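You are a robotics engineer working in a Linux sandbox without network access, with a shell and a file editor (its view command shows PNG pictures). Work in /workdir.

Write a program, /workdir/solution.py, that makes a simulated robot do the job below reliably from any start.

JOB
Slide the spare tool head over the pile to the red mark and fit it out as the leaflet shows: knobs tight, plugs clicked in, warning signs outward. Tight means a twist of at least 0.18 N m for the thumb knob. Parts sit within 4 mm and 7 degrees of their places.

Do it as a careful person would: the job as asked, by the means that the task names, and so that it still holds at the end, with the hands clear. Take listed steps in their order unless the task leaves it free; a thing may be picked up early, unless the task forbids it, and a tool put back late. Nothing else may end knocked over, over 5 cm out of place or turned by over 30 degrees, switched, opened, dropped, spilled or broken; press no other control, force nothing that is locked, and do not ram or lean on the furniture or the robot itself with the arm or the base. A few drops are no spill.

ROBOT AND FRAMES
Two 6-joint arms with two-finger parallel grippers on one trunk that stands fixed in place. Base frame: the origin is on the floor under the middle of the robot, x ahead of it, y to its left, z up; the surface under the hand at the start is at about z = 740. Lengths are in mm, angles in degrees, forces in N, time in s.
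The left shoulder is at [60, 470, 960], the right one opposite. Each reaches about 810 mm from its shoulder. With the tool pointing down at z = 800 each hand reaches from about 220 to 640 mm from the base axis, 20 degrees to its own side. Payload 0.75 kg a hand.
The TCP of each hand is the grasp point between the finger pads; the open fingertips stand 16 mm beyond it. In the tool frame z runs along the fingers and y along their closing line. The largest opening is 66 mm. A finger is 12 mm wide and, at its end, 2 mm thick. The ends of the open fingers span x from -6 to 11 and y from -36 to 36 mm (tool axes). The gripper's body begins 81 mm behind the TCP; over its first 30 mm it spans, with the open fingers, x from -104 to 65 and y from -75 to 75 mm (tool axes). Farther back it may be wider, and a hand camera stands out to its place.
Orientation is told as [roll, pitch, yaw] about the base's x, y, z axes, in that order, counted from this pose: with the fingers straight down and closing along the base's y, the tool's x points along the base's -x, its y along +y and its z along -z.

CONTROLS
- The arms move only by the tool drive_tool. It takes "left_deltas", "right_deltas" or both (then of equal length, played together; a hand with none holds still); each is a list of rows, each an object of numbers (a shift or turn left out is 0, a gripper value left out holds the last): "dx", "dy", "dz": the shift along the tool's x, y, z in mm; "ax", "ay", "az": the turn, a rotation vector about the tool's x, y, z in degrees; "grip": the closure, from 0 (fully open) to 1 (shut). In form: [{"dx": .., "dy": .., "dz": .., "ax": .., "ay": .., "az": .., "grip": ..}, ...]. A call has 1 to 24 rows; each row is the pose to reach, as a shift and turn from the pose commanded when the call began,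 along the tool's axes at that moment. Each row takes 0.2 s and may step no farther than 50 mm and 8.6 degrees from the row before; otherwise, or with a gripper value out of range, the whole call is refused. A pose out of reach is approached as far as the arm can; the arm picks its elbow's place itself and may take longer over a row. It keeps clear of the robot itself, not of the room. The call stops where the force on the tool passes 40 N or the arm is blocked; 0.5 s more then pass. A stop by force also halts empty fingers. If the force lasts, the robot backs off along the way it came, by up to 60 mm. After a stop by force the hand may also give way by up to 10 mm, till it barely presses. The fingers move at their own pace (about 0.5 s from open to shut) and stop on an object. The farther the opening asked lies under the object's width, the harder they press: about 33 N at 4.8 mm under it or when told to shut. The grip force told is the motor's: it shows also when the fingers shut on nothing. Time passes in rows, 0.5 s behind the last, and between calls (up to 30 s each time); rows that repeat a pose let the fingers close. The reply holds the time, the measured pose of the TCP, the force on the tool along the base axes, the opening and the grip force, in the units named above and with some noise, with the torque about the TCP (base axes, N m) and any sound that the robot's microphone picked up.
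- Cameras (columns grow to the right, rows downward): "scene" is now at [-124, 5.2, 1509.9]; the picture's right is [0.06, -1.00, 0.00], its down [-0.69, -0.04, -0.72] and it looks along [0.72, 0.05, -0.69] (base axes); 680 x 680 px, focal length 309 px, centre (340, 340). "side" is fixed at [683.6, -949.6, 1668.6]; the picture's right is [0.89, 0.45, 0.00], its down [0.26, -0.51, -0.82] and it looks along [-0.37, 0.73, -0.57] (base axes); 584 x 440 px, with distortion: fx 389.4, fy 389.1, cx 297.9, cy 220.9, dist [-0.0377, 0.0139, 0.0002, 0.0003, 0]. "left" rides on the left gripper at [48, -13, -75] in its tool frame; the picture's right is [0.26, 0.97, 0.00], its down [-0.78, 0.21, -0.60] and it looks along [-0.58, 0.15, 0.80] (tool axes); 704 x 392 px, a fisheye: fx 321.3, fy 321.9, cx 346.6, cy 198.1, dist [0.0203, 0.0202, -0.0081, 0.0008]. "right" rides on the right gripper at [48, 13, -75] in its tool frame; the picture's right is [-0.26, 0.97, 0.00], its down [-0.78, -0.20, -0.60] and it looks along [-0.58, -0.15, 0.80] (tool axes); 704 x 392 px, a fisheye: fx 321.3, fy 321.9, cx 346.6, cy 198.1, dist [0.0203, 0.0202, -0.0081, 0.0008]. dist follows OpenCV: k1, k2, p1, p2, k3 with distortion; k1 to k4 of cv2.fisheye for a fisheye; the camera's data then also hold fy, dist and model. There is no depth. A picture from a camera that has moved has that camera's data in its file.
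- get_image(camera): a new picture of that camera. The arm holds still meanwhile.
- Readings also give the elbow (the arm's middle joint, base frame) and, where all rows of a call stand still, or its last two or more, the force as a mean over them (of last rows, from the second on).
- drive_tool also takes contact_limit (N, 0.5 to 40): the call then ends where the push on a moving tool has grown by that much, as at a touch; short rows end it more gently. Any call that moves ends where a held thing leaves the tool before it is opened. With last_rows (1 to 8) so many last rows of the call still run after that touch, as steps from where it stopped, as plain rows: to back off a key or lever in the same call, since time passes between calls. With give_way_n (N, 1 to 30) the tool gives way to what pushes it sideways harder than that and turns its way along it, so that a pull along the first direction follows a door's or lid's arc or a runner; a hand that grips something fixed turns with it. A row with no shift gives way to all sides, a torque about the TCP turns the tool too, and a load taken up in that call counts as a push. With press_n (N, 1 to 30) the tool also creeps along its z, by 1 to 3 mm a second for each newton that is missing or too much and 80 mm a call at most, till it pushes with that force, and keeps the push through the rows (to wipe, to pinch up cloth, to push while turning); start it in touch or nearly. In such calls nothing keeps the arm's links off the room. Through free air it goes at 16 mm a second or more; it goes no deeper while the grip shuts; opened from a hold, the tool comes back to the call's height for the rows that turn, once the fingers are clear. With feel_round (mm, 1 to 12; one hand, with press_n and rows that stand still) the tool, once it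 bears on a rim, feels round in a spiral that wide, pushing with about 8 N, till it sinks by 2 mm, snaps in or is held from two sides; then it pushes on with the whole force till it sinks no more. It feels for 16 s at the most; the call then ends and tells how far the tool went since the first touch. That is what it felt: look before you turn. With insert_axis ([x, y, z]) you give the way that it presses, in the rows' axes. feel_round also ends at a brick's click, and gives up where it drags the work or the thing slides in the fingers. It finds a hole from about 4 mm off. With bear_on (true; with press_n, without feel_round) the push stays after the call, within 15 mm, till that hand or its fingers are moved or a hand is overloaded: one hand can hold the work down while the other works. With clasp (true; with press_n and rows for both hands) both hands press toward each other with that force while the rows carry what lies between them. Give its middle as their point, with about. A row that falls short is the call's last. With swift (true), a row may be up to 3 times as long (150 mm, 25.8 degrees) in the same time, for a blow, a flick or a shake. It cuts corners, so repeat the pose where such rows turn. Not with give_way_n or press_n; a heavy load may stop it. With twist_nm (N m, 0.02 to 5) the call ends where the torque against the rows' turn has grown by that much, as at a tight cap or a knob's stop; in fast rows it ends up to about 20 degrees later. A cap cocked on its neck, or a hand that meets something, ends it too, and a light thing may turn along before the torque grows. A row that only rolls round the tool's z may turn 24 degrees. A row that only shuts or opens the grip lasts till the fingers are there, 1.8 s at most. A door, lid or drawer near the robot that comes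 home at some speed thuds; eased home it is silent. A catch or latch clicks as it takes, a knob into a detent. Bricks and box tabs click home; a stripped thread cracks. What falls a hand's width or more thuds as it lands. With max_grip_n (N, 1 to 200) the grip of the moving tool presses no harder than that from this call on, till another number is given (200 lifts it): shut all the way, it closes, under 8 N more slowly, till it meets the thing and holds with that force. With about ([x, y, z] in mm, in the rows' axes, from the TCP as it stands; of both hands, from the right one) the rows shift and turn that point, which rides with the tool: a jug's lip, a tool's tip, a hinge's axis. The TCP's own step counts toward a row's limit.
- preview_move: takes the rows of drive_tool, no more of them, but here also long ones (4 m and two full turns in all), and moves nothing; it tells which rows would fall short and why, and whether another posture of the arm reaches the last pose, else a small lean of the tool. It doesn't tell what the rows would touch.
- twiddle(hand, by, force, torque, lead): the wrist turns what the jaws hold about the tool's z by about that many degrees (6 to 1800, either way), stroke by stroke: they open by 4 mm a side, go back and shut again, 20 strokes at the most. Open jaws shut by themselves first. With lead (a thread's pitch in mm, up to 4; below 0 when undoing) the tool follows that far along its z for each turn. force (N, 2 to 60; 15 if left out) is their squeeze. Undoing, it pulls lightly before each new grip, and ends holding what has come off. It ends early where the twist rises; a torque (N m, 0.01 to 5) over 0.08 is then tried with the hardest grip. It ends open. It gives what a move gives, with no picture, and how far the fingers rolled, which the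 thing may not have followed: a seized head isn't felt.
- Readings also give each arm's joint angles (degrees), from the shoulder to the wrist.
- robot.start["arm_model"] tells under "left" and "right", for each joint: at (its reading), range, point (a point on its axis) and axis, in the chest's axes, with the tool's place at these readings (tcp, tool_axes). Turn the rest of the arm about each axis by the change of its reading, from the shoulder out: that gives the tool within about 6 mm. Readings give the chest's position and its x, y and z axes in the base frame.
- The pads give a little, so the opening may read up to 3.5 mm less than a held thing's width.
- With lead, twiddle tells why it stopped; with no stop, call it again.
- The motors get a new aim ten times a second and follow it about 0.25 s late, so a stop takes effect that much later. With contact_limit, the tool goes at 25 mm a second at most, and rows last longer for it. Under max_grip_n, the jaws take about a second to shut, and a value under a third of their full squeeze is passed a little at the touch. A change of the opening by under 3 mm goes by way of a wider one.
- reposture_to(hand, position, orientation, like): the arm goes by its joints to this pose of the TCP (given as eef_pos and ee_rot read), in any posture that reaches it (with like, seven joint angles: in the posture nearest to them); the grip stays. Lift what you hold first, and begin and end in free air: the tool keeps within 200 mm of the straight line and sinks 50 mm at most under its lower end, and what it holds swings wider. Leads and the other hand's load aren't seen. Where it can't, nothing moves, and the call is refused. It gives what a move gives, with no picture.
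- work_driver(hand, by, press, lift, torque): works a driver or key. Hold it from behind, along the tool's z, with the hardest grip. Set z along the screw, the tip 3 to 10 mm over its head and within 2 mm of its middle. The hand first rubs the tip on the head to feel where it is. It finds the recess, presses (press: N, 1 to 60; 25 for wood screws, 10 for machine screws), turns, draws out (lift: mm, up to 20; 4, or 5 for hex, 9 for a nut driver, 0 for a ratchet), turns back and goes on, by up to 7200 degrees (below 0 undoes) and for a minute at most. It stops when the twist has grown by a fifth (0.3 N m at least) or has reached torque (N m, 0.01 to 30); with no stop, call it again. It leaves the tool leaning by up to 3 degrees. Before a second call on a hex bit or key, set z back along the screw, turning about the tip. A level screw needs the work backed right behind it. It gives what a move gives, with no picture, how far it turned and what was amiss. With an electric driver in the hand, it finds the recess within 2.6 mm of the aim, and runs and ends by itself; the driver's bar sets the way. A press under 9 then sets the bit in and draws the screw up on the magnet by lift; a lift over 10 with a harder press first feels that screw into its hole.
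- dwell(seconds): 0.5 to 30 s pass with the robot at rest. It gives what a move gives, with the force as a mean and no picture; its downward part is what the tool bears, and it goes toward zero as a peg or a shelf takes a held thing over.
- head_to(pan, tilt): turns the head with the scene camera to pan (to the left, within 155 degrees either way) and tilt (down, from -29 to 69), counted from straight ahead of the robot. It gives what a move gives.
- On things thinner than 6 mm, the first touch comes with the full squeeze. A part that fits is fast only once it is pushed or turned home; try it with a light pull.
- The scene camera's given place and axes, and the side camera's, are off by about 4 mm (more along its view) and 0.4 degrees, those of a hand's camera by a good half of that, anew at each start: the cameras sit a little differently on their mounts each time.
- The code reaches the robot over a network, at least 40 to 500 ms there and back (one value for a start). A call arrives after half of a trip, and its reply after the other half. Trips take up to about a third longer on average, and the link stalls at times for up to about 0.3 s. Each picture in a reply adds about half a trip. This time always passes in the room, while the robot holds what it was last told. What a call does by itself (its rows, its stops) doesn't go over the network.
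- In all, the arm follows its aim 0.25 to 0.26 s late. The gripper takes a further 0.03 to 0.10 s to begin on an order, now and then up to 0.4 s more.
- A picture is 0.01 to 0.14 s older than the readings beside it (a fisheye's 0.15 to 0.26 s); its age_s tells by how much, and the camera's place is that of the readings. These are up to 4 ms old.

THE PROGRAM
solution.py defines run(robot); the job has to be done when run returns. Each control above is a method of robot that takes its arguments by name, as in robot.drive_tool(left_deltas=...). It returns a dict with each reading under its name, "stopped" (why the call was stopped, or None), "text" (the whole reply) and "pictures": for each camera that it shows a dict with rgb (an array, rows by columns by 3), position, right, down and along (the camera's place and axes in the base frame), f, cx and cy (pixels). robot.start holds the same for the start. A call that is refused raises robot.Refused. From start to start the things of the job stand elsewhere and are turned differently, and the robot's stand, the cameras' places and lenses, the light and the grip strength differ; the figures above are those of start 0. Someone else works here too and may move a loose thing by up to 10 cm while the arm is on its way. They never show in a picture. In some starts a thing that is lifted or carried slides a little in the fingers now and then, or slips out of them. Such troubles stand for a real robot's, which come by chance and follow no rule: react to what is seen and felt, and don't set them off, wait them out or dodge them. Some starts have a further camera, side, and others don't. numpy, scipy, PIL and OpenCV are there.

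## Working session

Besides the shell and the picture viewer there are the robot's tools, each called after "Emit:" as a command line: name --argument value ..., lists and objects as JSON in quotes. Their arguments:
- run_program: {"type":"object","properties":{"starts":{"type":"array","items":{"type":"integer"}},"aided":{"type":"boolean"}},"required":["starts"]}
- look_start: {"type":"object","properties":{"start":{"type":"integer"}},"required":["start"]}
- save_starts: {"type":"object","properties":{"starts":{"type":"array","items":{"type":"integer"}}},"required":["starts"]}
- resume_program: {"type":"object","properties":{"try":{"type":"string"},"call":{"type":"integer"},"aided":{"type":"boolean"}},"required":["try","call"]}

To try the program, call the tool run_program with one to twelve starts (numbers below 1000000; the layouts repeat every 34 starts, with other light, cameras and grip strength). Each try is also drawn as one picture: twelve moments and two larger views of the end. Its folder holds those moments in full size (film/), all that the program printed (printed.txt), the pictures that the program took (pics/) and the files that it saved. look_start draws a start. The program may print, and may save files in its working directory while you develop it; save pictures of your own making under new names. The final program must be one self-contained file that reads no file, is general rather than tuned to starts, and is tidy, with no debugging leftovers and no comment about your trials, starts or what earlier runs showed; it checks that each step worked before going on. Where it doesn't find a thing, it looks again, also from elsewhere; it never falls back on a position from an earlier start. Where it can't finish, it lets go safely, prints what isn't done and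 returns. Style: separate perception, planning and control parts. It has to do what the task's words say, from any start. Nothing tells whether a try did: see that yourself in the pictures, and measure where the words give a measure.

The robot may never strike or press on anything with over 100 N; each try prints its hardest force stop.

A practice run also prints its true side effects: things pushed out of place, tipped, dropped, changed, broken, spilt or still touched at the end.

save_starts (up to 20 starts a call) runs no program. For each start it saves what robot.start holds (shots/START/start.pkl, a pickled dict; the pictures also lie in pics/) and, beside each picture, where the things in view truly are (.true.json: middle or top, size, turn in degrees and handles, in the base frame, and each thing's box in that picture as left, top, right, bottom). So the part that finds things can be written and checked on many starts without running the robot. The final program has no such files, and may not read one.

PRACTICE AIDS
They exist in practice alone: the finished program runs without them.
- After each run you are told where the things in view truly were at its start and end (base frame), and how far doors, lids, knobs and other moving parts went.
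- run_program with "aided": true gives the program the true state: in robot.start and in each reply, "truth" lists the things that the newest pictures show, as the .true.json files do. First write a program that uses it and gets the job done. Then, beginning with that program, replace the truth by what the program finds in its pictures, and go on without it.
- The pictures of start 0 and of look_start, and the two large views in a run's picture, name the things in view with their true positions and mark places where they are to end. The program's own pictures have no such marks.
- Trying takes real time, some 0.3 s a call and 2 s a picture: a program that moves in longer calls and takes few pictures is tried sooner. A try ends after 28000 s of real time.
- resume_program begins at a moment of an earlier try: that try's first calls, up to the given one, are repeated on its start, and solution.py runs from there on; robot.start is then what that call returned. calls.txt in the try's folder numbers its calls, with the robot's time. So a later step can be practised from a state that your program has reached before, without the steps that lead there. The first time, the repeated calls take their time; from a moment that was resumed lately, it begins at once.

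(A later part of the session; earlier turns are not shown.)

```bash
cd /workdir && cat src/46_search.py src/30_bench.py src/44_parts_seen.py
```

```text
# =============================================================================
# Perception: finding the fixture, the leaflet and the parts
# =============================================================================

def red_spots(view):
    """The middles of the largest red patches, as pixels."""
    red, green, blue = np.moveaxis(view.tone, -1, 0)
    mask = (red - np.maximum(green, blue) > 0.5) & (green - blue < 0.25)
    _, _, sizes, middles = cv2.connectedComponentsWithStats(mask.astype(np.uint8))
    areas = sizes[1:, cv2.CC_STAT_AREA]
    return [middles[1 + i] for i in np.argsort(-areas)[:3] if areas[i] > 80]


def find_fixture(view, calibration, joints, yaw):
    """Start a calibration by the head's red handle, with the fixture turned by about yaw."""
    for pixel in red_spots(view):
        calibration.start_from(np.eye(4))
        view.pose = calibration.camera(joints)
        handle = view.on_level(pixel, TABLE_TOP + HANDLE[2])
        calibration.start_from(pose(HANDLE) @ inverse(pose(handle, rot_z(yaw))))
        view.pose = calibration.camera(joints)
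        fit = fit_camera(view, Bench(calibration.base).fixture(), [], calibration.doubt(joints))
        if fit and fit.count > 200:
            calibration.learn(joints, view.pose, fit.covariance)
            return True
    return False


def best(options):
    """Of some (score, pose), the one with the highest score."""
    return max(options, key=lambda option: option[0])


def shift_grid(reach, step):
    steps = np.arange(-reach, reach + 0.1, step)
    return np.stack(np.meshgrid(steps, steps), -1).reshape(-1, 2)


def closeness(points, point, spread):
    """1 for points right over or under a point, falling to 0 farther away."""
    return np.exp(-0.5 * (np.linalg.norm((points - point)[..., :2], axis=-1) / spread) ** 2)


class Survey:
    """Several views of the table, searched together for parts that are not known yet."""

    SPACING, LIKELY, SURE = 4.0, 0.27, 0.45
    TO_TINT = np.float32([[1 / 3, 1 / 3, 1 / 3], [1, -1, 0], [0.5, 0.5, -1]])

    def __init__(self, bench, lost=(), views=()):
        """lost: the parts to be found anew, as last believed. The search is closest about the first."""
        self.bench, self.views = bench, []
        self.ground, self.lost = bench.ground(self.SPACING), lost
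        self.odds = 1 + 5 * closeness(self.ground, lost[0].middle, 120) if lost else 1.0
        for view in views:
            self.add(view)

    def add(self, view):
        view.depth = depth_image(view, self.bench.things() + view.fingers())
        table = self.ground[::5, ::5].reshape(-1, 3)
        pixels, weights = self._see(view, table[(table[:, 2] == 0) & (table[:, 0] < 150)])
        if (weights > 0).sum() > 10:
            view.table_tone = np.median(sample(view.tone, pixels[weights > 0]), 0)
            view.thrift()
            self.views.append(view)

    @staticmethod
    def _see(view, points):
        """The points' pixels, and how well the view shows each: from 0 to 1."""
        pixels, distance = view.project(points), np.linalg.norm(points - view.eye, axis=-1)
        free = view.shows(pixels, 6) & (sample(view.depth, pixels)[..., 0] > distance - 3)
        return pixels, free * ((560 - distance) / 250).clip(0, 1)

    def spots(self, kind, height, broad=False):
        """Points at a height over the ground at which the views agree on a patch of the kind's colour."""
        points, total, weight = self.ground + height * UP, 0.0, 0.3
        surround, blur = ((181, 181), 4.5) if broad else ((61, 61), 1.0)
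        for view in self.views:
            pixels, weights = self._see(view, points)
            tint = (view.tone - view.table_tone) @ self.TO_TINT.T
            likeness = np.exp(-0.5 * (((tint - kind.tint[0]) / kind.tint[1]) ** 2).sum(2)).astype(np.float32)
            patch = cv2.GaussianBlur(likeness, (0, 0), 2.5) - 0.8 * cv2.blur(likeness, surround)
            total, weight = total + weights * sample(patch, pixels)[..., 0], weight + weights
        score = cv2.GaussianBlur(total / weight, (0, 0), blur) * self.odds
        peaks = (score == cv2.dilate(score, np.ones((9, 9)))) & (score > 0.05)
        return points[peaks][np.argsort(-score[peaks])]

    def _agreement(self, thing, shifts, blur, most):
        """For each shift of a body, the weight of its edges that the best views bear out; and that of all they show."""
        outline = apply(thing[1], thing[0].corners[::max(1, len(thing[0].corners) // 12)])
        total, weight = np.zeros(len(shifts)), 0.0
        for view in sorted(self.views, key=lambda view: -self._see(view, outline)[1].sum())[:most]:
            points, tangents = visible_edges(view, [thing])
            weights = self._see(view, points)[1] if len(points) else np.zeros(0)
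            if weights.any():
                points, tangents, weights = (array[weights > 0] for array in (points, tangents, weights))
                pixels, normals = edge_normals(view, points, tangents)
                flow = np.stack([view.project(points + axis) - pixels for axis in np.eye(3)[:2]])
                total += edge_agreement(view, pixels + np.tensordot(shifts, flow, 1), normals, blur) @ weights
                weight += weights.sum()
        return total, weight

    def match(self, thing, reach, step, blur, most=5):
        """Shift a body over the table to where its edges agree best with the views: (score, pose)."""
        shifts = shift_grid(reach, step)
        total, weight = self._agreement(thing, shifts, blur, most)
        return total.max() / (weight + 60), shifted(thing[1], (*shifts[total.argmax()], 0))

    def lacks(self, thing):
        """Whether the views show a thing's place well, and do not show it there."""
        total, weight = self._agreement(thing, shift_grid(3, 1), 1.2, 5)
        return weight > 70 and total.max() < 0.22 * weight

    def standing(self, kind, spot):
        """The best pose of a part that stands with its bulk near a spot: (score, pose)."""
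        def turned(where, yaw):
            where = nudged(where, vec(0, 0, 0, 0, 0, yaw), apply(where, kind.bulk))
            return kind.body, shifted(where, self.bench.depth(kind, where) * UP)

        where = pose(spot - kind.bulk)
        if kind.round:
            return self.match((kind.body, self.match((kind.body, where), 10, 2, 1.5)[1]), 2, 0.5, 0.8)
        _, where = best(self.match(turned(where, yaw), 14, 2, 2.0, 3) for yaw in range(0, 360, 15))
        _, where = best(self.match(turned(where, yaw), 3, 1, 1.2) for yaw in (-10, -5, 0, 5, 10))
        return best(self.match(turned(where, yaw), 1.5, 0.5, 0.8) for yaw in (-2, 0, 2))

    def lying(self, kind, rest, spot):
        """The best pose of a part that has fallen, maybe across an edge, with its bulk near a spot: (score, pose)."""
        def resting(where, yaw):
            flat = pose(rotation=rot_z(heading(where[:3, :3] @ rest[0, :3]) + yaw)) @ rest
            flat = shifted(flat, apply(where, kind.bulk) - apply(flat, kind.bulk))
            return kind.body, self.bench.settled(kind, flat, 45)

        def above_ground(where):
            skin = apply(where, kind.skin)
            return (self.bench.grounded(skin) - skin)[:, 2].max() < 2

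        where = shifted(rest, spot - apply(rest, kind.bulk))
        rough = [self.match(resting(where, yaw), 20, 2, 2.0, 3) for yaw in range(0, 360, 15)]
        score, where = best(self.match(resting(where, yaw), 6, 1, 1.2) for yaw in (-10, -5, 0, 5, 10)
                            for _, where in sorted(rough, key=lambda option: -option[0])[:4])
        for size in (2, 2, 1) if score > self.LIKELY / 2 else ():
            for twist in np.diag([0, 0, 1, 2, 2, 2])[2:]:
                others = [nudged(where, k * twist, apply(where, kind.bulk)) for k in (-size, size)]
                score, where = best(self.match((kind.body, other), 1.5 * size, 0.5 * size, 0.4 + 0.4 * size)
                                    for other in [where, *filter(above_ground, others)])
        return score, self.bench.settled(kind, where, 0)

    def signs(self, where):
        """How much the views speak for, or against, the guard's signs being where this pose has them."""
        evidence = 0.0
        for view in self.views:
            facing = unit(where[:3, 3] - view.eye) @ where[:3, 0]
            patches = [self._see(view, apply(where, points)) for points in (SIGNS, MARGIN)]
            if facing > 0 and all(weights.any() for _, weights in patches):
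                sign, bare = (np.average(sample(view.tone, pixels).mean(1), weights=weights)
                              for pixels, weights in patches)
                evidence += facing * patches[0][1].mean() * (sign - bare - 0.3)
        return evidence

    def signs_shown(self, where):
        """The guard's pose, turned over if the views show its signs to be so."""
        return max(where @ GUARD_FLIPS, key=self.signs)

    def leaflet(self):
        """The leaflet's pose, behind the fixture, or None."""
        _, where = best(self.match((LEAFLET, pose((x, y, 0), rot_z(yaw))), 20, 4, 2.5, 4)
                        for x in (140, 180, 220) for y in (-140, -100, -60, -20) for yaw in range(-16, 17, 4))
        for reach, step, blur, yaws in ((8, 2, 2.0, (-3, -1.5, 0, 1.5, 3)), (2, 1, 1.0, (-1, -0.5, 0, 0.5, 1))):
            score, where = best(self.match((LEAFLET, where @ pose(rotation=rot_z(yaw))), reach, step, blur, 8)
                                for yaw in yaws)
        return where if score > 0.15 else None

    def find(self, kind, count, known, lying=False, least=LIKELY, in_shade=False):
        """The poses of up to count parts of a kind that do not coincide with known things.

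        in_shade: the lane behind the frame, where colours tell little, is searched by edges alone.
        """
        def vacant(points, things):
            return all(body.distance(apply(inverse(where), points)).min() > 3 for body, where in things)

        def chosen(bar):
            things = []
            for score, where in sorted(options, key=lambda option: -option[0]):
                if score > bar and vacant(apply(where, [kind.bulk, kind.middle]), things + others):
                    things.append((kind.body, where))
            return [where for _, where in things[:count]]

        others = [thing for thing in known if thing[0] is not RACKS]
        options = [self.match((kind.body, slot), 3, 0.5, 0.8) for slot in kind.slots if not lying]
        for rest in kind.rests[::-1] if kind.topples and self.lost else kind.rests[1:] if lying else kind.rests[:1]:
            height, fallen = apply(rest, kind.bulk)[2], rest[2, 2] < 0.9
            spots = (spot for spot in self.spots(kind, height, fallen and kind.topples) if vacant([spot], known))
            spots = list(itertools.islice(spots, 12 if fallen else 30 if kind.round else 6))
            if in_shade and kind.round and not fallen:
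                spots += [vec(x, y - TRAVEL / 2, height) for x in range(LANE_XS[0] + 20, LANE_XS[1], 20)
                          for y in range(-LANE_END, LANE_END, 20)]
            deceptive = fallen and kind is SEPARATOR        # its two ends look alike
            for spot in spots:
                if len(chosen(self.SURE + 0.2 * deceptive)) < count:
                    options.append(self.lying(kind, rest, spot) if fallen else self.standing(kind, spot))
            if deceptive and options:
                options.append(self.lying(kind, rest, apply(best(options)[1], 2 * kind.middle - kind.bulk)))
        return [self.signs_shown(where) if kind is GUARD else where for where in chosen(least)]


class Part:
    """One part, with the best belief of its pose."""

    def __init__(self, kind, where):
        self.kind, self.pose = kind, where
        self.seat = None            # the number of its place, once it is fitted
        self.fast = False           # whether it has clicked in, or been turned tight
        self.mishaps = {side: np.zeros(len(kind.grasps)) for side in SIDES}     # by hand and grasp

    @property
    def thing(self):
        return self.kind.body, self.pose

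    @property
    def middle(self):
        return apply(self.pose, self.kind.middle)

    @property
    def upright(self):
        return bool(self.pose[2, 2] > 0.97)

    @property
    def shows_yaw(self):
        return bool(not self.kind.round or abs(self.pose[2, 2]) < 0.97)


class Bench:
    """What is known of the work, in the fixture's frame. A thing is a (body, pose)."""

    def __init__(self, base):
        self.base = base            # the robot's base
        self.head = np.eye(4)
        self.leaflet = LEAFLET_ROOM, np.eye(4)
        self.parts = []

    def fixture(self):
        return [(HEAD, self.head), (FRAME, np.eye(4)), (RACKS, np.eye(4))]

    def part_things(self, *but):
        return [part.thing for part in self.parts if part not in but]

    def things(self, *but):
        return self.fixture() + self.part_things(*but)

    def grounded(self, points):
        """The points, moved onto what a loose part can rest on there: the table, the racks and the like."""
        points = points * (1, 1, 0)
        for body, where in self.fixture():
            for corners in body.hull_corners[:2]:
                low, high = apply(where, [corners.min(0), corners.max(0)])
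                points[((points > low) & (points < high))[..., :2].all(-1) & (points[..., 2] < high[2]), 2] = high[2]
        return points

    def depth(self, kind, where):
        """How far a part's foot is under the ground about it, as in a hole or a slot."""
        skin = apply(where, kind.skin)
        foot = skin[skin[:, 2] < skin[:, 2].min() + 0.2].mean(0, keepdims=True)
        return (self.grounded(foot) - foot)[0, 2]

    def settled(self, kind, where, steepest):
        """The pose, lowered and tilted by up to some angle, at which a part rests on the ground."""
        skin, ahead = apply(where, kind.skin), heading(where[:3, 2])
        centre = skin.mean(0)
        tilts = [0 * UP]
        if np.ptp(self.grounded(skin)[:, 2]) > 0:
            tilts += [angle * rot_z(ahead + aside)[:, 0]
                      for angle in range(5, steepest + 1, 5) for aside in range(0, 360, 45)]
        points = (skin - centre) @ Rotation.from_rotvec(tilts, degrees=True).as_matrix().swapaxes(1, 2) + centre
        lifts = (self.grounded(points) - points)[..., 2].max(1)
        least = (lifts + 0.03 * np.linalg.norm(tilts, axis=1)).argmin()
        return nudged(where, np.r_[lifts[least] * UP, tilts[least]], centre)

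    def ground(self, spacing):
        x, y = np.meshgrid(np.arange(*TABLE_XS, spacing), np.arange(*TABLE_YS, spacing), indexing="ij")
        return self.grounded(np.stack([x, y, 0.0 * x], -1))

    def move_head(self, distance):
        """The head has moved along its rails, and the fitted parts with it."""
        self.head = shifted(self.head, (0, distance, 0))
        for part in self.parts:
            if part.seat is not None:
                part.pose = shifted(part.pose, (0, distance, 0))

    @property
    def head_miss(self):
        """What the head has to move along y to stand at the mark."""
        return -TRAVEL - self.head[1, 3]

    def seat(self, kind, number):
        return self.head @ kind.seats[number]

    def loose(self, kind):
        return [part for part in self.parts if part.kind is kind and part.seat is None]

    def slack(self, kinds):
        """The parts of these kinds that are in their seats, but have still to be turned or pressed home."""
        return [part for part in self.parts
                if part.kind in kinds and part.kind.bite and part.seat is not None and not part.fast]

    def missing(self, kind):
        return len(kind.seats) - sum(part.kind is kind for part in self.parts)

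    def free_seats(self, kind):
        taken = [part.seat for part in self.parts if part.kind is kind]
        return [number for number in range(len(kind.seats)) if number not in taken]


# =============================================================================
# Perception: the pose of a part that is roughly known
# =============================================================================

def fit_thing(view, thing, screens, freedom, pivot, trials=()):
    """Fit a body's pose to the view, starting also from the likeliest of some trial twists.

    Returns the pose and its fit.
    """
    body, where = thing
    starts = [where]
    points, tangents = visible_edges(view, [thing], screens)
    if len(trials) and len(points) >= 8:
        motions = np.array([nudged(np.eye(4), twist, pivot) for twist in trials])
        turns = np.swapaxes(motions[:, :3, :3], 1, 2)
        pixels, normals = edge_normals(view, points @ turns + motions[:, None, :3, 3], tangents @ turns)
        scores = edge_agreement(view, pixels, normals, 1.2).mean(1)
        while len(starts) < 4:
            best = scores.argmax()
            starts.append(motions[best] @ where)
            scores[np.linalg.norm(pixels - pixels[best], axis=2).mean(1) < 4] = -1
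    found = []
    for start in starts:
        for reaches in ((4, 3, 2), (2, 1.5, 1.5)):
            fit = fit_edges(view, *visible_edges(view, [(body, start)], screens), pivot, freedom, reaches)
            start = fit.motion @ start
        found.append((start, fit))
    merits = [fit.support * min(1.0, fit.count / 60) + 0.06 * (k == 0) for k, (_, fit) in enumerate(found)]
    return found[int(np.argmax(merits))]


def twist_grid(*axes):
    """All sums of steps along some twists, each given as (twist of one step, steps either way)."""
    ranges = [[k * np.asarray(twist, float) for k in range(-count, count + 1)] for twist, count in axes]
    return np.array([sum(steps) for steps in itertools.product(*ranges)])


def fit_standing(view, part, screens, doubt):
    """The pose of a part that rests on something, within doubt mm of where it is believed.

    A part that stands is taken to stand square, unless it is seen to lean or to hang on an edge.
    """
    x, y, z, roll, pitch, yaw = np.eye(6)
    shifts, screens = [(x * doubt / 3, 5), (y * doubt / 3, 5)], screens + view.fingers()

    def fitted(rise, tilt, axes):
        freedom = np.diag([doubt, doubt, rise, tilt, tilt, 3.0 if part.shows_yaw else 0.01])
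        trials = twist_grid(*shifts, *axes, *[(4 * yaw, 1)] * part.shows_yaw)
        return fit_thing(view, part.thing, screens, freedom, part.middle, trials)

    if not part.upright:
        return fitted(1.0, 2.0, [])
    where, fit = fitted(0.4, 0.5, [])
    if fit.support < 0.5 and part.kind.clicks:
        perched = fitted(2.0, 4.0, [(2.5 * z, 1), (5 * roll, 1), (5 * pitch, 1)])
        if perched[1].support > fit.support + 0.12:
            return perched
    return nudged(part.pose, twist_between(part.pose, where) * (1, 1, 0, 0, 0, 1), part.pose[:3, 3]), fit


ALONG_PADS = vec(1, 0, 1, 0, 1, 0)      # the tool's twists by which a part slides or swings between the fingers


def fit_held(view, tool, body, hold, screens, free=1.0):
    """The pose in a tool's frame of a body between its fingers. free marks the twists to be fitted, if not all."""
    axes = np.kron(np.eye(2), tool[:3, :3]) * free
    freedom = axes @ np.diag([2, 0.5, 2, 2, 5, 2])
    for slide, swing in ((3, 3), (7, 9)):
        trials = twist_grid((1.2 * axes[:, 0], slide), (1.5 * axes[:, 2], slide), (3 * axes[:, 4], swing))
        where, fit = fit_thing(view, (body, tool @ hold), screens + view.fingers(), freedom, apply(tool, PINCH),
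                               np.unique(trials, axis=0))
        if fit.support > 0.5:
            break
    return inverse(tool) @ where, fit


def fit_offered(view, part, tool, screens, doubt):
    """The pose of a part that the other hand holds out: within doubt mm of where it is believed, or else swung."""
    shifts, swing = np.eye(6)[:3], np.r_[0, 0, 0, tool[:3, 1]]
    fits = []
    for axes in ([(doubt / 3 * step, 4) for step in shifts], [(2.5 * step, 4) for step in shifts] + [(4 * swing, 5)]):
        if not fits or fits[0][1].support < 0.55:
            fits.append(fit_thing(view, part.thing, screens + view.fingers(), np.diag([doubt] * 3 + [2.0] * 3),
                                  part.middle, twist_grid(*axes)))
    return fits[-1] if fits[-1][1].support > fits[0][1].support + 0.15 else fits[0]


def fit_seated(view, part, screens):
    """The pose of a part in or over its seat."""
    _, _, z, roll, _, yaw = np.eye(6)
    freedom = np.diag([0.6, 0.6, 4, 2, 2, 0.01 if part.kind.round else 3.0])
    axes = [(1.5 * z, 8)] + [(4 * yaw, 2)] * (not part.kind.round) + [(4.5 * roll, 2)] * (part.kind is GUARD)
    pivot = apply(part.pose, part.kind.tip)
    return fit_thing(view, part.thing, screens + view.fingers(), freedom, pivot, twist_grid(*axes))
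```

```bash
cd /workdir && cat src/60_arm.py; cat e1.py; cat build.py
```

```text
# =============================================================================
# Control: one arm
# =============================================================================

class Arm:
    """Moves one arm in the fixture's frame, allowing for the sag and play of its joints.

    A joint rests while its aim lies within its play of a certain lead over it, and is
    dragged along beyond that. Within the play it creeps slowly toward the middle.
    """

    SAG = vec(0, 2.65, 0.8, 0, 1.5, 0)                  # degrees per metre of lever
    PLAY, PLAY_BY_LEVER = vec(0.15, 0.1, 0.52, 0.12, 0.28, 0.2), vec(0, 1.8, 0, 0, 0, 0)
    CREEP = vec(0.07, 0.02, 0.11, 0.04, 0.11, 0.07)     # share of the way to the middle, per second
    STIFFNESS = vec(100, 280, 500, 20, 55, 20)          # N m per radian

    def __init__(self, robot, side):
        self.robot, self.side = robot, side
        self.outward = outward(side)
        self.linkage = Linkage(vec(*robot.start["chest position"]) + robot.start["arm_model"][side]["point"][1])
        self._note(robot.start)
        camera = View(robot.start["pictures"][side]).read_pose
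        mount = pose((47.6, -12.8 * self.outward, -75), self.read_tool[:3, :3].T @ camera[:3, :3])
        self.camera_offset = camera[:3, 3] - apply(self.read_tool, mount[:3, 3])
        self.calibration = Calibration(self.linkage, mount)
        self.command = self.read_tool       # the pose that the robot was last told, in its base frame
        self.bias = np.zeros(6)             # what the last moves added to the joints' leads
        self.drift = np.eye(4)              # what the last picture added to the calibration
        self.adrift = True                  # whether the command is known only roughly, as after a stop
        self.closure = 0.0
        self.clicked = False                # whether a click was heard since this was last reset

    # -- readings ----------------------------------------------------------------

    def _note(self, reading):
        self.reading = reading
        self.joints, self.read_at = self.linkage.joints(self.read_tool), time.process_time()

    def read(self, name):
        return self.reading[f"{self.side}_{name}"]

    @property
    def read_tool(self):
        axes = Rotation.from_euler("xyz", self.read("ee_rot"), degrees=True).as_matrix() @ DOWNWARD
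        return pose(self.read("eef_pos"), axes)

    @property
    def tool(self):
        return self.drift @ self.calibration.tool(self.joints)

    @property
    def width(self):
        return self.read("width")

    @property
    def twist(self):
        """The torque that the hand gives about its own axis, in N m."""
        return -float(self.read("moment") @ self.read_tool[:3, 2])

    def picture(self):
        """A view from the hand's camera, posed by the calibration."""
        view = View(self.robot.get_image(camera=self.side)["pictures"][self.side], self.width)
        flange = shifted(view.read_pose, -self.camera_offset) @ inverse(self.calibration.read_mount)
        self.joints, self.read_at = self.linkage.joints(flange), time.process_time()
        view.pose = self.drift @ self.calibration.camera(self.joints)
        view.mount = self.calibration.seen_mount
        return view

    # -- the joints' sag and play ------------------------------------------------

    def _slack(self, joints, force=0 * UP):
        """How far each joint's aim leads it at rest under a force, and its play about that."""
        levers = self.linkage.jacobian(joints)[:3] * np.degrees(0.001)
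        give = np.degrees(force @ levers / self.STIFFNESS)
        return self.SAG * levers[2] + give, self.PLAY - self.PLAY_BY_LEVER * levers[2]

    def _aim(self, joints, sense=0.0, force=0 * UP):
        """The command under which the joints, moving in this sense, come to rest here."""
        lead, play = self._slack(joints, force)
        return self.linkage.tool(joints + lead + play * sense)

    def _learn_bias(self, before, commands):
        """A joint that the last row dragged along shows where the edge of its play is."""
        lead, play = self._slack(self.joints)
        middles = self.linkage.joints(np.array(commands)) - lead - self.bias
        for middle in middles:
            before = before.clip(middle - play, middle + play)
        miss, strain = before - self.joints, middles[-1] - self.joints
        if np.abs(miss).max() < 1.0:
            gain = 0.2 * miss * (np.abs(middles[-1] - before) > 0.99 * play)
            self.bias = (self.bias + gain.clip(strain - play, strain + play)).clip(-0.5, 0.5)

    def _joints_for(self, tools):
        return self.calibration.joints(inverse(self.drift) @ np.array(tools))

    # -- commands ----------------------------------------------------------------

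    def drive(self, aims, **options):
        """Run through the commands, a row or more for each. False if the robot stopped short."""
        poses, last, before = [], self.command, self.joints
        longest = 3 if options.get("swift") else 1
        for aim in aims:
            step = twist_between(last, aim)
            count = 1 + int(max(norm(step[:3]) / 49, norm(step[3:]) / 8.5) / longest)
            poses += [blend(last, aim, (i + 1) / count) for i in range(count)]
            last = aim
        while poses:
            count = 8 if longest > 1 and norm(twist_between(self.command, poses[:8][-1])[3:]) > 100 else 24
            steps = [inverse(self.command) @ p for p in poses[:count]]
            rows = [dict(zip(("dx", "dy", "dz", "ax", "ay", "az", "grip"),
                             map(float, np.r_[step[:3, 3], turn_vector(step), self.closure])))
                    for step in steps]
            self._note(self.robot.drive_tool(**{f"{self.side}_deltas": rows}, **options))
            self.clicked |= any(line.startswith("heard") and ("snap" in line or "click" in line)
                                for line in self.reading["text"].splitlines())
            if self.reading["stopped"] or "out of reach" in self.reading["text"]:
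                self.command, self.adrift = self.read_tool, True
                return False
            self.command, poses = poses[:count][-1], poses[count:]
        self._learn_bias(before, aims)
        return True

    def anchor(self, tool):
        """Go to a pose by the joints; from then on the command is known."""
        self.command, self.adrift = self._aim(self._joints_for(tool)), False
        angles = Rotation.from_matrix(self.command[:3, :3] @ DOWNWARD).as_euler("xyz", degrees=True)
        try:
            self._note(self.robot.reposture_to(hand=self.side, position=self.command[:3, 3].tolist(),
                                               orientation=angles.tolist(), like=self.read("joint angles")))
        except self.robot.Refused:
            self.command, self.adrift = self.read_tool, True

    def travel(self, tools, force=0 * UP, swift=False, pace=45.0):
        """Pass through the poses, joint by joint, bearing down with a force."""
        aims, last = [], self.joints
        for joints in self._joints_for(tools):
            change = joints - last
            sweep = self.linkage.jacobian(last + change / 2) @ change
            count = 1 + int(max(norm(sweep[:3]) / pace, norm(sweep[3:]) / (22 if swift else 8.3)))
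            sense = (change / 0.1).clip(-1, 1)
            aims += [self._aim(last + change * (i + 1) / count, sense, force) for i in range(count)]
            last = joints
        return self.drive(aims + aims[-1:], swift=swift)

    def line(self, goal, pace=12.0):
        """Go to a pose in a straight line."""
        start = self.tool
        count = 1 + int(norm(goal[:3, 3] - start[:3, 3]) / pace)
        return self.travel([blend(start, goal, (i + 1) / count) for i in range(count)])

    def glide(self, shift, point=PINCH, pace=8.0):
        """Shift a point of the tool in a straight line, and leave the commanded turn as it is.

        This is the arm's steadiest motion. The rows are found by trying them on the
        model of the joints.
        """
        command, joints, start = self.command, self.joints, apply(self.tool, point)
        lead, play = self._slack(joints)
        strain = self.linkage.joints(command) - lead - self.bias - joints
        joints = joints + strain.clip(-play, play) * self.CREEP * min(4.0, time.process_time() - self.read_at + 0.4)
        swing, heeded = self.linkage.jacobian(joints)[:3, 0], np.eye(3)
        if abs(shift @ unit(swing)) < 0.35:     # the waist is left in the middle of its play
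            command, heeded = shifted(command, -strain[0] * swing), heeded - np.outer(unit(swing), unit(swing))
        aims, count = [], 1 + int(norm(shift) / pace)
        for i in range(count):
            for _ in range(60):
                middle = self.linkage.joints(command) - lead - self.bias
                rest = (joints + (middle - joints) * self.CREEP / count).clip(middle - play, middle + play)
                reached = apply(self.drift @ self.calibration.tool(rest), point)
                miss = heeded @ (start + shift * (i + 1) / count - reached)
                if norm(miss) < 0.08 or self.linkage.stretch(command) > self.linkage.FULL_STRETCH:
                    break
                command = shifted(command, 0.45 * miss @ self.calibration.stand[:3, :3])
            aims.append(command)
            joints = rest
        if not self.drive(aims):
            raise Trouble(f"the {self.side} hand was stopped")

    def settle(self, goal, point, slack, tries=3):
        """Glide till a point of the tool is within slack (along x, y and z) of the goal."""
        for _ in range(tries):
            miss = goal - apply(self.tool, point)
            if norm(miss / slack) <= 1:
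                return
            self.glide(miss, point)

    def press(self, force, rows=3):
        """Bear on what the tool touches with about this force; 0 takes all strain off the joints."""
        sense = np.sign(force @ self.linkage.jacobian(self.joints)[:3])
        aim = self._aim(self.joints, sense, force)
        return self.drive([blend(self.command, aim, min(1.0, (i + 1) / 2)) for i in range(rows)])

    def touch_down(self, force):
        """Creep down till the tool bears on something with about this force."""
        for _ in range(6):
            height = self.tool[2, 3]
            self.press(-force * UP)
            if self.tool[2, 3] > height - 0.8:
                return

    def set_opening(self, width, squeeze=None):
        """Open or shut the fingers where the hand stands."""
        closure, self.closure = self.closure, float(np.clip(1 - width / OPENING, 0, 1))
        if squeeze:
            self.drive([self.command] * 2, max_grip_n=squeeze)
        elif closure != self.closure:
            self.drive([self.command] * 2)
# experiment harness (dev only)
import os,pickle,sys,time,traceback
sys.path.insert(0,'/workdir')
from lay import ab
np.set_printoptions(suppress=True,precision=2,linewidth=170)
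N=[0]; _log=open('log.txt','w')
def log(*a): print(*a,file=_log,flush=True)
def f2(x): return '['+' '.join(f'{v:.1f}' for v in np.ravel(x))+']'
def snd(r): return [l[:200] for l in r['text'].split('\n') if l and not l.startswith(('left_','right_','time_s','chest','head pan','stops so far','left joints','right joints'))]
def save(v,tag,**extra):
    os.makedirs('cap',exist_ok=True); N[0]+=1
    pickle.dump(dict(rgb=v.rgb,focal=v.focal,centre=v.centre,warp=v.warp,pose=v.pose,mount=v.mount,width=v.width,head=JOB[0].bench.head[1,3],**extra),open(f'cap/{N[0]:03d}_{tag}.pkl','wb')); return N[0]
def wrap_(owner,name,after=None,before=None):
    f=getattr(owner,name) if not isinstance(owner,dict) else owner[name]
    def g(*a,**k):
        if before: before(*a,**k)
        r=f(*a,**k)
        if after: after(r,*a,**k)
        return r
    if isinstance(owner,dict): owner[name]=g
    else: setattr(owner,name,g)
G=globals(); JOB=[None]; T0=time.time(); _print=print
def print(*a,**k):
    if 'file' not in k: log('>>>',*a)
    _print(*a,**k)
def now(): return max(h.reading['time_s'] for h in JOB[0].hands.values())
def _held(r,v,tool,body,hold,screens,free=1.0):
    h,f=r; p=pose(apply(inverse(hold),PINCH)); kind=[k for k in KINDS if body in (k.body,k.held_body)][0]; n=save(v,'held',kind=kind.name,where=tool@h)
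    log(f'   [{n}]','witness' if free is ALONG_PADS else 'held',f2(twist_between(hold@p,h@p)),round(f.support,2),f.count,'cam',v.fit and round(v.fit.support,2),'w',v.width,*(['toes',f2(apply(tool@h,kind.toes)-apply(JOB[0].bench.seat(kind,0),kind.toes))] if kind is GUARD and np.ndim(free) and free[1] else []))
wrap_(G,'fit_held',_held)
def _stand(r,v,part,screens,*x,**k):
    w,f=r; n=save(v,'pre',kind=part.kind.name,where=w); log(f'   [{n}] pre',f2(twist_between(part.pose,w)),round(f.support,2),f.count,'cam',v.fit and (round(v.fit.support,2),v.fit.count))
wrap_(G,'fit_standing',_stand)
def _drive(r,a,*x,**k):
    s=snd(a.reading)
    if s: log('   !',a.side,a.reading['time_s'],s)
wrap_(Arm,'drive',_drive)
wrap_(Hand,'shift_tip',lambda r,a,place,off,*x,**k: log('   tip to',f2(off),f2(a.tip_miss(place)),a.read('wrist_force')))
wrap_(Hand,'settle_tip',lambda r,a,place,off,*x,**k: log('   settle',f2(off),f2(a.tip_miss(place)-off)))
def _seated(r,v,part,screens):
    w,f=r; n=save(v,'seated',kind=part.kind.name,where=w); log(f'   [{n}] seated',ab[part.kind.name],f2(twist_between(part.pose,w)),'z',round(w[2,3],1),round(f.support,2),f.count,'cam',v.fit and round(v.fit.support,2))
wrap_(G,'fit_seated',_seated)
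wrap_(Bench,'move_head',lambda r,b,d:log('   HEAD moved',round(d,1),'to',round(b.head[1,3],1)))
wrap_(Arm,'press',lambda r,a,F,*x:norm(F) and log('   press',F[2],a.read('wrist_force'),f2(a.tool[:3,3])))
wrap_(Arm,'travel',lambda r,a,T,force=0*UP,**k:norm(force) and log('    twist',round(a.twist,2),a.read('wrist_force'),a.width,a.read('finger_force')))
wrap_(Job,'__init__',lambda r,j,robot:JOB.__setitem__(0,j))
wrap_(Job,'locate',lambda r,j:log('located',j.busy.side,now(),f2(j.bench.base[:3,3])))
wrap_(Job,'calibrate',lambda V,j,h:log('cal',h.side,[v.fit and round(v.fit.support,2) for v in V],f2(h.calibration.errors[:6])))
wrap_(Survey,'add',lambda r,s,v:save(v,'sv',fit=v.fit and v.fit.support))
wrap_(Job,'search',lambda r,j,s,w:log('== searched',len(s.views),N[0],now(),' '.join(ab[p.kind.name]+f2(p.pose[:3,3].round()).replace('.0','')+'L'*int(p.pose[2,2]<.9) for p in j.bench.parts if p.seat is None),'missing',[ab[k.name] for k in KINDS if j.bench.missing(k)]))
def _offered(r,v,part,screens,*x):
    w,f=r; n=save(v,'offer',kind=part.kind.name,where=w); log(f'   [{n}] offered',f2(twist_between(part.pose@pose(GUARD.middle),w@pose(GUARD.middle))),round(f.support,2),f.count)
wrap_(G,'fit_offered',_offered)
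wrap_(Hand,'_grip',lambda r,a,*x:log('   grip',a.side,a.width,a.read('finger_force'),a.read('wrist_force')))
def _st(s): return 'held' if s.tool is None else f"{angle_between(s.tool[:3,2],-UP):.0f}/{heading(-s.tool[:2,0]):.0f}"
SEAT=[0,1]
wrap_(Job,'deliver',before=lambda j,part,seat,ts:SEAT.__setitem__(slice(0,2),[seat,len(ts)]))
wrap_(Job,'fetch',before=lambda j,part,g,ts,sw:SEAT.__setitem__(slice(0,2),['F',len(ts)]))
wrap_(Job,'handling',before=lambda j,part,t:log('==',ab[part.kind.name],SEAT[0],t.side,SEAT[1],'g',t.grasp,_st(t.take),_st(t.put),'cost',round(t.cost,1),'t',now()))
wrap_(Arm,'set_opening',lambda r,a,w,sq=None:sq and sq<200 and log('   squeeze',sq,a.width))
def _sweep(hand,plan):
    log('== sweep 0',hand.side,'1 t',now()); tr=hand.travel
    def travel(T,pace=45,**k):
        if pace!=3: return tr(T,pace=pace,**k)
        for i in range(0,len(T),2):
            ok=tr(T[i:i+2],pace=pace,**k); v=hand.picture(); n=save(v,'sweep',kind=GUARD.name,where=hand.part.pose)
            log(f'   [{n}] sweep',f2(twist_between(T[i:i+2][-1],hand.tool)),f2(hand.part.middle),'low',round(apply(hand.part.pose,GUARD.skin)[:,2].min(),1),hand.read('wrist_force'))
        return ok
    hand.travel=travel
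    try: _sw(hand,plan)
    finally: del hand.travel
_sw=Hand.sweep; Hand.sweep=_sweep
wrap_(Hand,'press_in',before=lambda a,p,t:log('== pressin 0',t.side,'1',_st(t.take),'t',now()))
wrap_(Hand,'tighten',before=lambda a,k,st:log('== tighten',st.side,st.lean,st.sweep,'t',now()))
wrap_(Hand,'slide',before=lambda a,st:log('== slide',a.side,_st(st),'t',now()))
wrap_(Hand,'square',before=lambda a,p,st:log('== square 0',a.side,'1',_st(st),'t',now()))
TR={}
def _truth(v,a):
    T=a.robot.last.get('truth') or []
    h=[t for t in T if t['name']=='spare tool head']
    for t in T:
        if 'centre' not in t or t['name']=='spare tool head': continue
        c=np.array(t['centre'],float); old=TR.setdefault(t['name'],[])
        if not any(norm(c-o)<4 for o in old):
            near=any(H.part and norm(apply(H.bench.base,c)-H.part.middle)<25 for H in JOB[0].hands.values())
            if not near and now()>150: log('   TRUTH',t['name'],apply(a.bench.base,c).round(),t.get('tilt'))
            old.append(c)
wrap_(Arm,'picture',_truth)
class Spy:
    def __init__(s,r): s._r=r; s.last={}
    def __getattr__(s,n): return getattr(s._r,n)
    def get_image(s,**k): s.last=s._r.get_image(**k); return s.last
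_run=run
def run(robot):
    try: _run(Spy(robot))
    except Exception: log(traceback.format_exc())
    log('real time',round(time.time()-T0),'robot',now(),'MB',__import__('resource').getrusage(0).ru_maxrss//1024,'cpu',round(time.process_time()))
import glob,sys
def source(): return ''.join(open(f).read() for f in sorted(glob.glob('/workdir/src/*.py')))
def load(g):
    for f in sorted(glob.glob('/workdir/src/*.py')): exec(compile(open(f).read(),f,'exec'),g)
if __name__=='__main__':
    s=source()
    for f in sys.argv[1:]: s+='\n'+open(f).read()
    open('/workdir/solution.py','w').write(s.rstrip('\n')+'\n'); print(len(s.split('\n')),'lines')
```

```bash
cd /workdir && grep -n -B12 -A8 "held thing\|left the tool" runs/050_start79/log.txt | cut -c1-220 | head -60; grep -n "^==\|>>>\|grip\|squeeze" runs/050_start34/log.txt | cut -c1-200 | head -70
```

```text
102-   [78] pre [0.3 0.2 0.0 0.4 -0.5 0.2] 0.7 102 cam None
103-   squeeze 5 15.2
104-   grip left 14.6 21.8 [-21.1, 8.0, 21.0]
105-   [79] held [-0.0 -0.2 -2.1 -2.0 -0.1 3.7] 0.84 80 cam None w 14.7
106-   [80] held [-0.1 -0.1 0.5 0.1 0.2 0.3] 0.8 84 cam 0.77 w 14.7
107-   settle [0.0 0.0 26.7] [0.2 -0.3 0.2]
108-   settle [0.0 0.0 26.7] [0.7 0.4 0.1]
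109-   tip to [0.0 0.0 18.7] [-1.0 0.1 17.3] [3.1, -3.8, 4.8]
110-   [81] held [0.1 -0.0 -0.4 0.3 -0.0 -0.4] 0.74 64 cam 0.74 w 14.6
111-   tip to [-1.2 -0.5 2.0] [1.1 -0.5 9.8] [-1.5, -3.0, 10.8]
112-   tip to [-1.2 -0.5 0.0] [1.4 -1.7 9.4] [-0.7, -0.2, 13.0]
113-   press -6.0 [-0.4, -1.1, 7.9] [-72.1 -20.3 126.4]
114:   ! left 587.0 ['heard: snap', 'stopped in row 3 (left hand): the held thing left the tool; the commanded pose is now the measured one']
115->>> Trying again: the blower nozzle slipped out of the left hand.
116-   TRUTH blower nozzle [-71. -17.  95.] 1
117-   TRUTH pack of circlips [ 347. -549.   17.] 0
118-== searched 21 102 760.7 rg[5 -310 0] rg[5 -400 0] sg[-159 -250 2]L vv[-3 194 0] fs[-169 196 0] fs[33 429 0] ls[-156 96 0] ls[-153 9 0] tk[-116 -259 0] tk[-46 -418 0] ss[-158 -57 0] ss[-120 -393 0] missing ['bn']
119-== searched 21 123 924.0 rg[5 -310 0] rg[5 -400 0] sg[-159 -250 2]L vv[-3 194 0] fs[-169 196 0] fs[33 429 0] ls[-156 96 0] ls[-153 9 0] tk[-116 -259 0] tk[-46 -418 0] ss[-158 -57 0] ss[-120 -393 0] missing ['bn']
120-== searched 21 144 1099.6 rg[5 -310 0] rg[5 -400 0] sg[-159 -250 2]L vv[-3 194 0] fs[-169 196 0] fs[33 429 0] ls[-156 96 0] ls[-153 9 0] tk[-116 -259 0] tk[-46 -418 0] ss[-158 -57 0] ss[-120 -393 0] missing ['bn']
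121-== sg 0 left 1 g 109 50/-9 50/-90 cost 19.0 t 1099.6
122-== sg 0 right 1 g 204 0/45 40/-51 cost 19.0 t 1099.6
4:== searched 26 26 111.6 rg[5 -310 0] rg[5 -400 0] sg[75 -355 0] bn[-150 50 0] bn[158 105 0] vv[-136 -38 0] fs[-61 208 0] fs[-34 474 0] ls[128 289 0] ls[268 196 0] tk[-168 -238 0] tk[182 -320 0] ss[-
5:== slide left 20/-30 t 126.1
6:   squeeze 20 23.8
9:== sg F right 1 g 149 35/-90 45/-31 cost 22.2 t 141.3
12:   squeeze 5 3.6
13:   grip right 3.0 23.5 [10.1, 2.2, -0.6]
15:== sweep 0 right 1 t 190.1
26:== sg F left 1 g 186 55/-2 0/-45 cost 11.5 t 227.4
27:== sg F right 1 g 149 held 39/158 cost 11.5 t 227.4
32:   squeeze 5 47.6
33:   grip left 47.0 23.8 [-4.1, 3.0, 1.3]
37:== searched 3 46 299.8 rg[5 -310 0] rg[5 -400 0] sg[-158 142 3]L bn[-150 50 0] bn[158 105 0] vv[-136 -38 0] fs[-61 208 0] fs[-34 474 0] ls[128 289 0] ls[268 196 0] tk[-168 -238 0] tk[182 -320 0] ss
38:== ss 0 right 1 g 252 28/-19 20/90 cost 7.2 t 299.8
41:   squeeze 5 27.0
42:   grip right 26.4 22.7 [-3.2, -1.7, 2.5]
44:>>> Trying again: the sheet separator slipped out of the right hand.
46:== searched 3 51 343.6 rg[5 -310 0] rg[5 -400 0] sg[-158 142 3]L bn[-150 50 0] bn[158 105 0] vv[-136 -38 0] fs[-61 208 0] fs[-34 474 0] ls[128 289 0] ls[268 196 0] tk[-168 -238 0] tk[182 -320 0] ss
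47:== ss 0 right 2 g 167 28/88 23/45 cost 16.7 t 343.6
50:   squeeze 5 25.3
51:   squeeze 8 24.2
52:   squeeze 12 23.8
53:   squeeze 18 23.6
54:   grip right 23.5 23.7 [-11.6, -6.9, 1.4]
61:== ss 0 left 1 g 9 59/-134 30/-0 cost 37.6 t 412.7
62:== ss 0 right 1 g 179 41/157 52/10 cost 37.6 t 412.7
63:== ss 0 left 1 g 163 14/37 50/-9 cost 37.6 t 412.7
67:   squeeze 5 0.2
68:>>> Trying again: the sheet separator was missed by the fingers.
70:== searched 18 78 583.3 rg[5 -310 0] rg[5 -400 0] sg[-158 142 3]L bn[-150 50 0] bn[158 105 0] fs[-61 208 0] fs[-34 474 0] ls[128 289 0] ls[268 196 0] tk[-168 -238 0] tk[182 -320 0] ss[-159 -125 46]
71:== ss 0 left 1 g 8 43/-7 20/-0 cost 42.8 t 583.3
72:== ss 0 right 1 g 191 52/37 57/-129 cost 42.8 t 583.3
73:== ss 0 left 1 g 164 19/37 36/-164 cost 42.8 t 583.3
76:   squeeze 5 0.0
77:>>> Trying again: the sheet separator was missed by the fingers.
80:== searched 3 83 638.4 rg[5 -310 0] rg[5 -400 0] sg[-158 142 3]L bn[-150 50 0] bn[158 105 0] fs[-61 208 0] fs[-34 474 0] ls[128 289 0] ls[268 196 0] tk[-168 -238 0] tk[182 -320 0] vv[-185 52 9]L ss
81:== slide left 20/-40 t 638.4
82:   squeeze 20 23.8
84:== ss 0 right 1 g 9 39/152 30/-0 cost 48.1 t 664.2
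85:== ss 0 left 1 g 191 23/-139 66/-6 cost 48.1 t 664.2
86:== ss 0 right 1 g 165 3/8 63/9 cost 48.1 t 664.2
89:   squeeze 5 25.4
91:   squeeze 8 3.8
92:   squeeze 12 3.8
93:   squeeze 18 3.8
94:>>> Trying again: the sheet separator was missed by the fingers.
96:== searched 3 88 710.6 rg[5 -310 0] rg[5 -400 0] sg[-158 142 3]L bn[-150 50 0] bn[158 105 0] fs[-61 208 0] fs[-34 474 0] ls[128 289 0] ls[268 196 0] tk[-168 -238 0] tk[182 -320 0] vv[-185 52 9]L ss
97:== ss 0 right 2 g 194 16/106 70/130 cost 6.9 t 710.6
100:   squeeze 5 3.4
101:   grip right 2.9 23.9 [-1.1, -1.7, 3.0]
107:== ss 0 right 1 g 8 20/40 20/-0 cost 2.3 t 771.8
111:   squeeze 5 23.9
112:   grip right 23.8 23.6 [2.1, 0.5, 6.7]
122:== square 0 right 1 20/-0 t 804.8
125:== sg 0 right 1 g 24 38/-13 40/90 cost 18.1 t 814.5
126:== sg 0 left 1 g 186 0/-45 57/9 cost 18.1 t 814.5
130:   squeeze 5 55.4
131:   grip left 47.3 24.2 [9.7, 3.7, 25.8]
137:   squeeze 5 3.8
138:   grip right 3.8 5.9 [-6.4, -10.3, -0.5]
151:== sg 0 right 1 g 24 again 40/90 cost 0 t 887.1
169:== sg 0 right 1 g 24 again 40/90 cost 0 t 898.1
181:== sg 0 right 1 g 24 again 40/90 cost 0 t 907.0
197:>>> Not done: 2 x thumb knob not fitted; 2 x lifting sucker not fitted; 2 x forwarding sucker not fitted; 1 x vacuum valve not fitted; 2 x blower nozzle not fitted; 2 x rear guide not fitted.
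```

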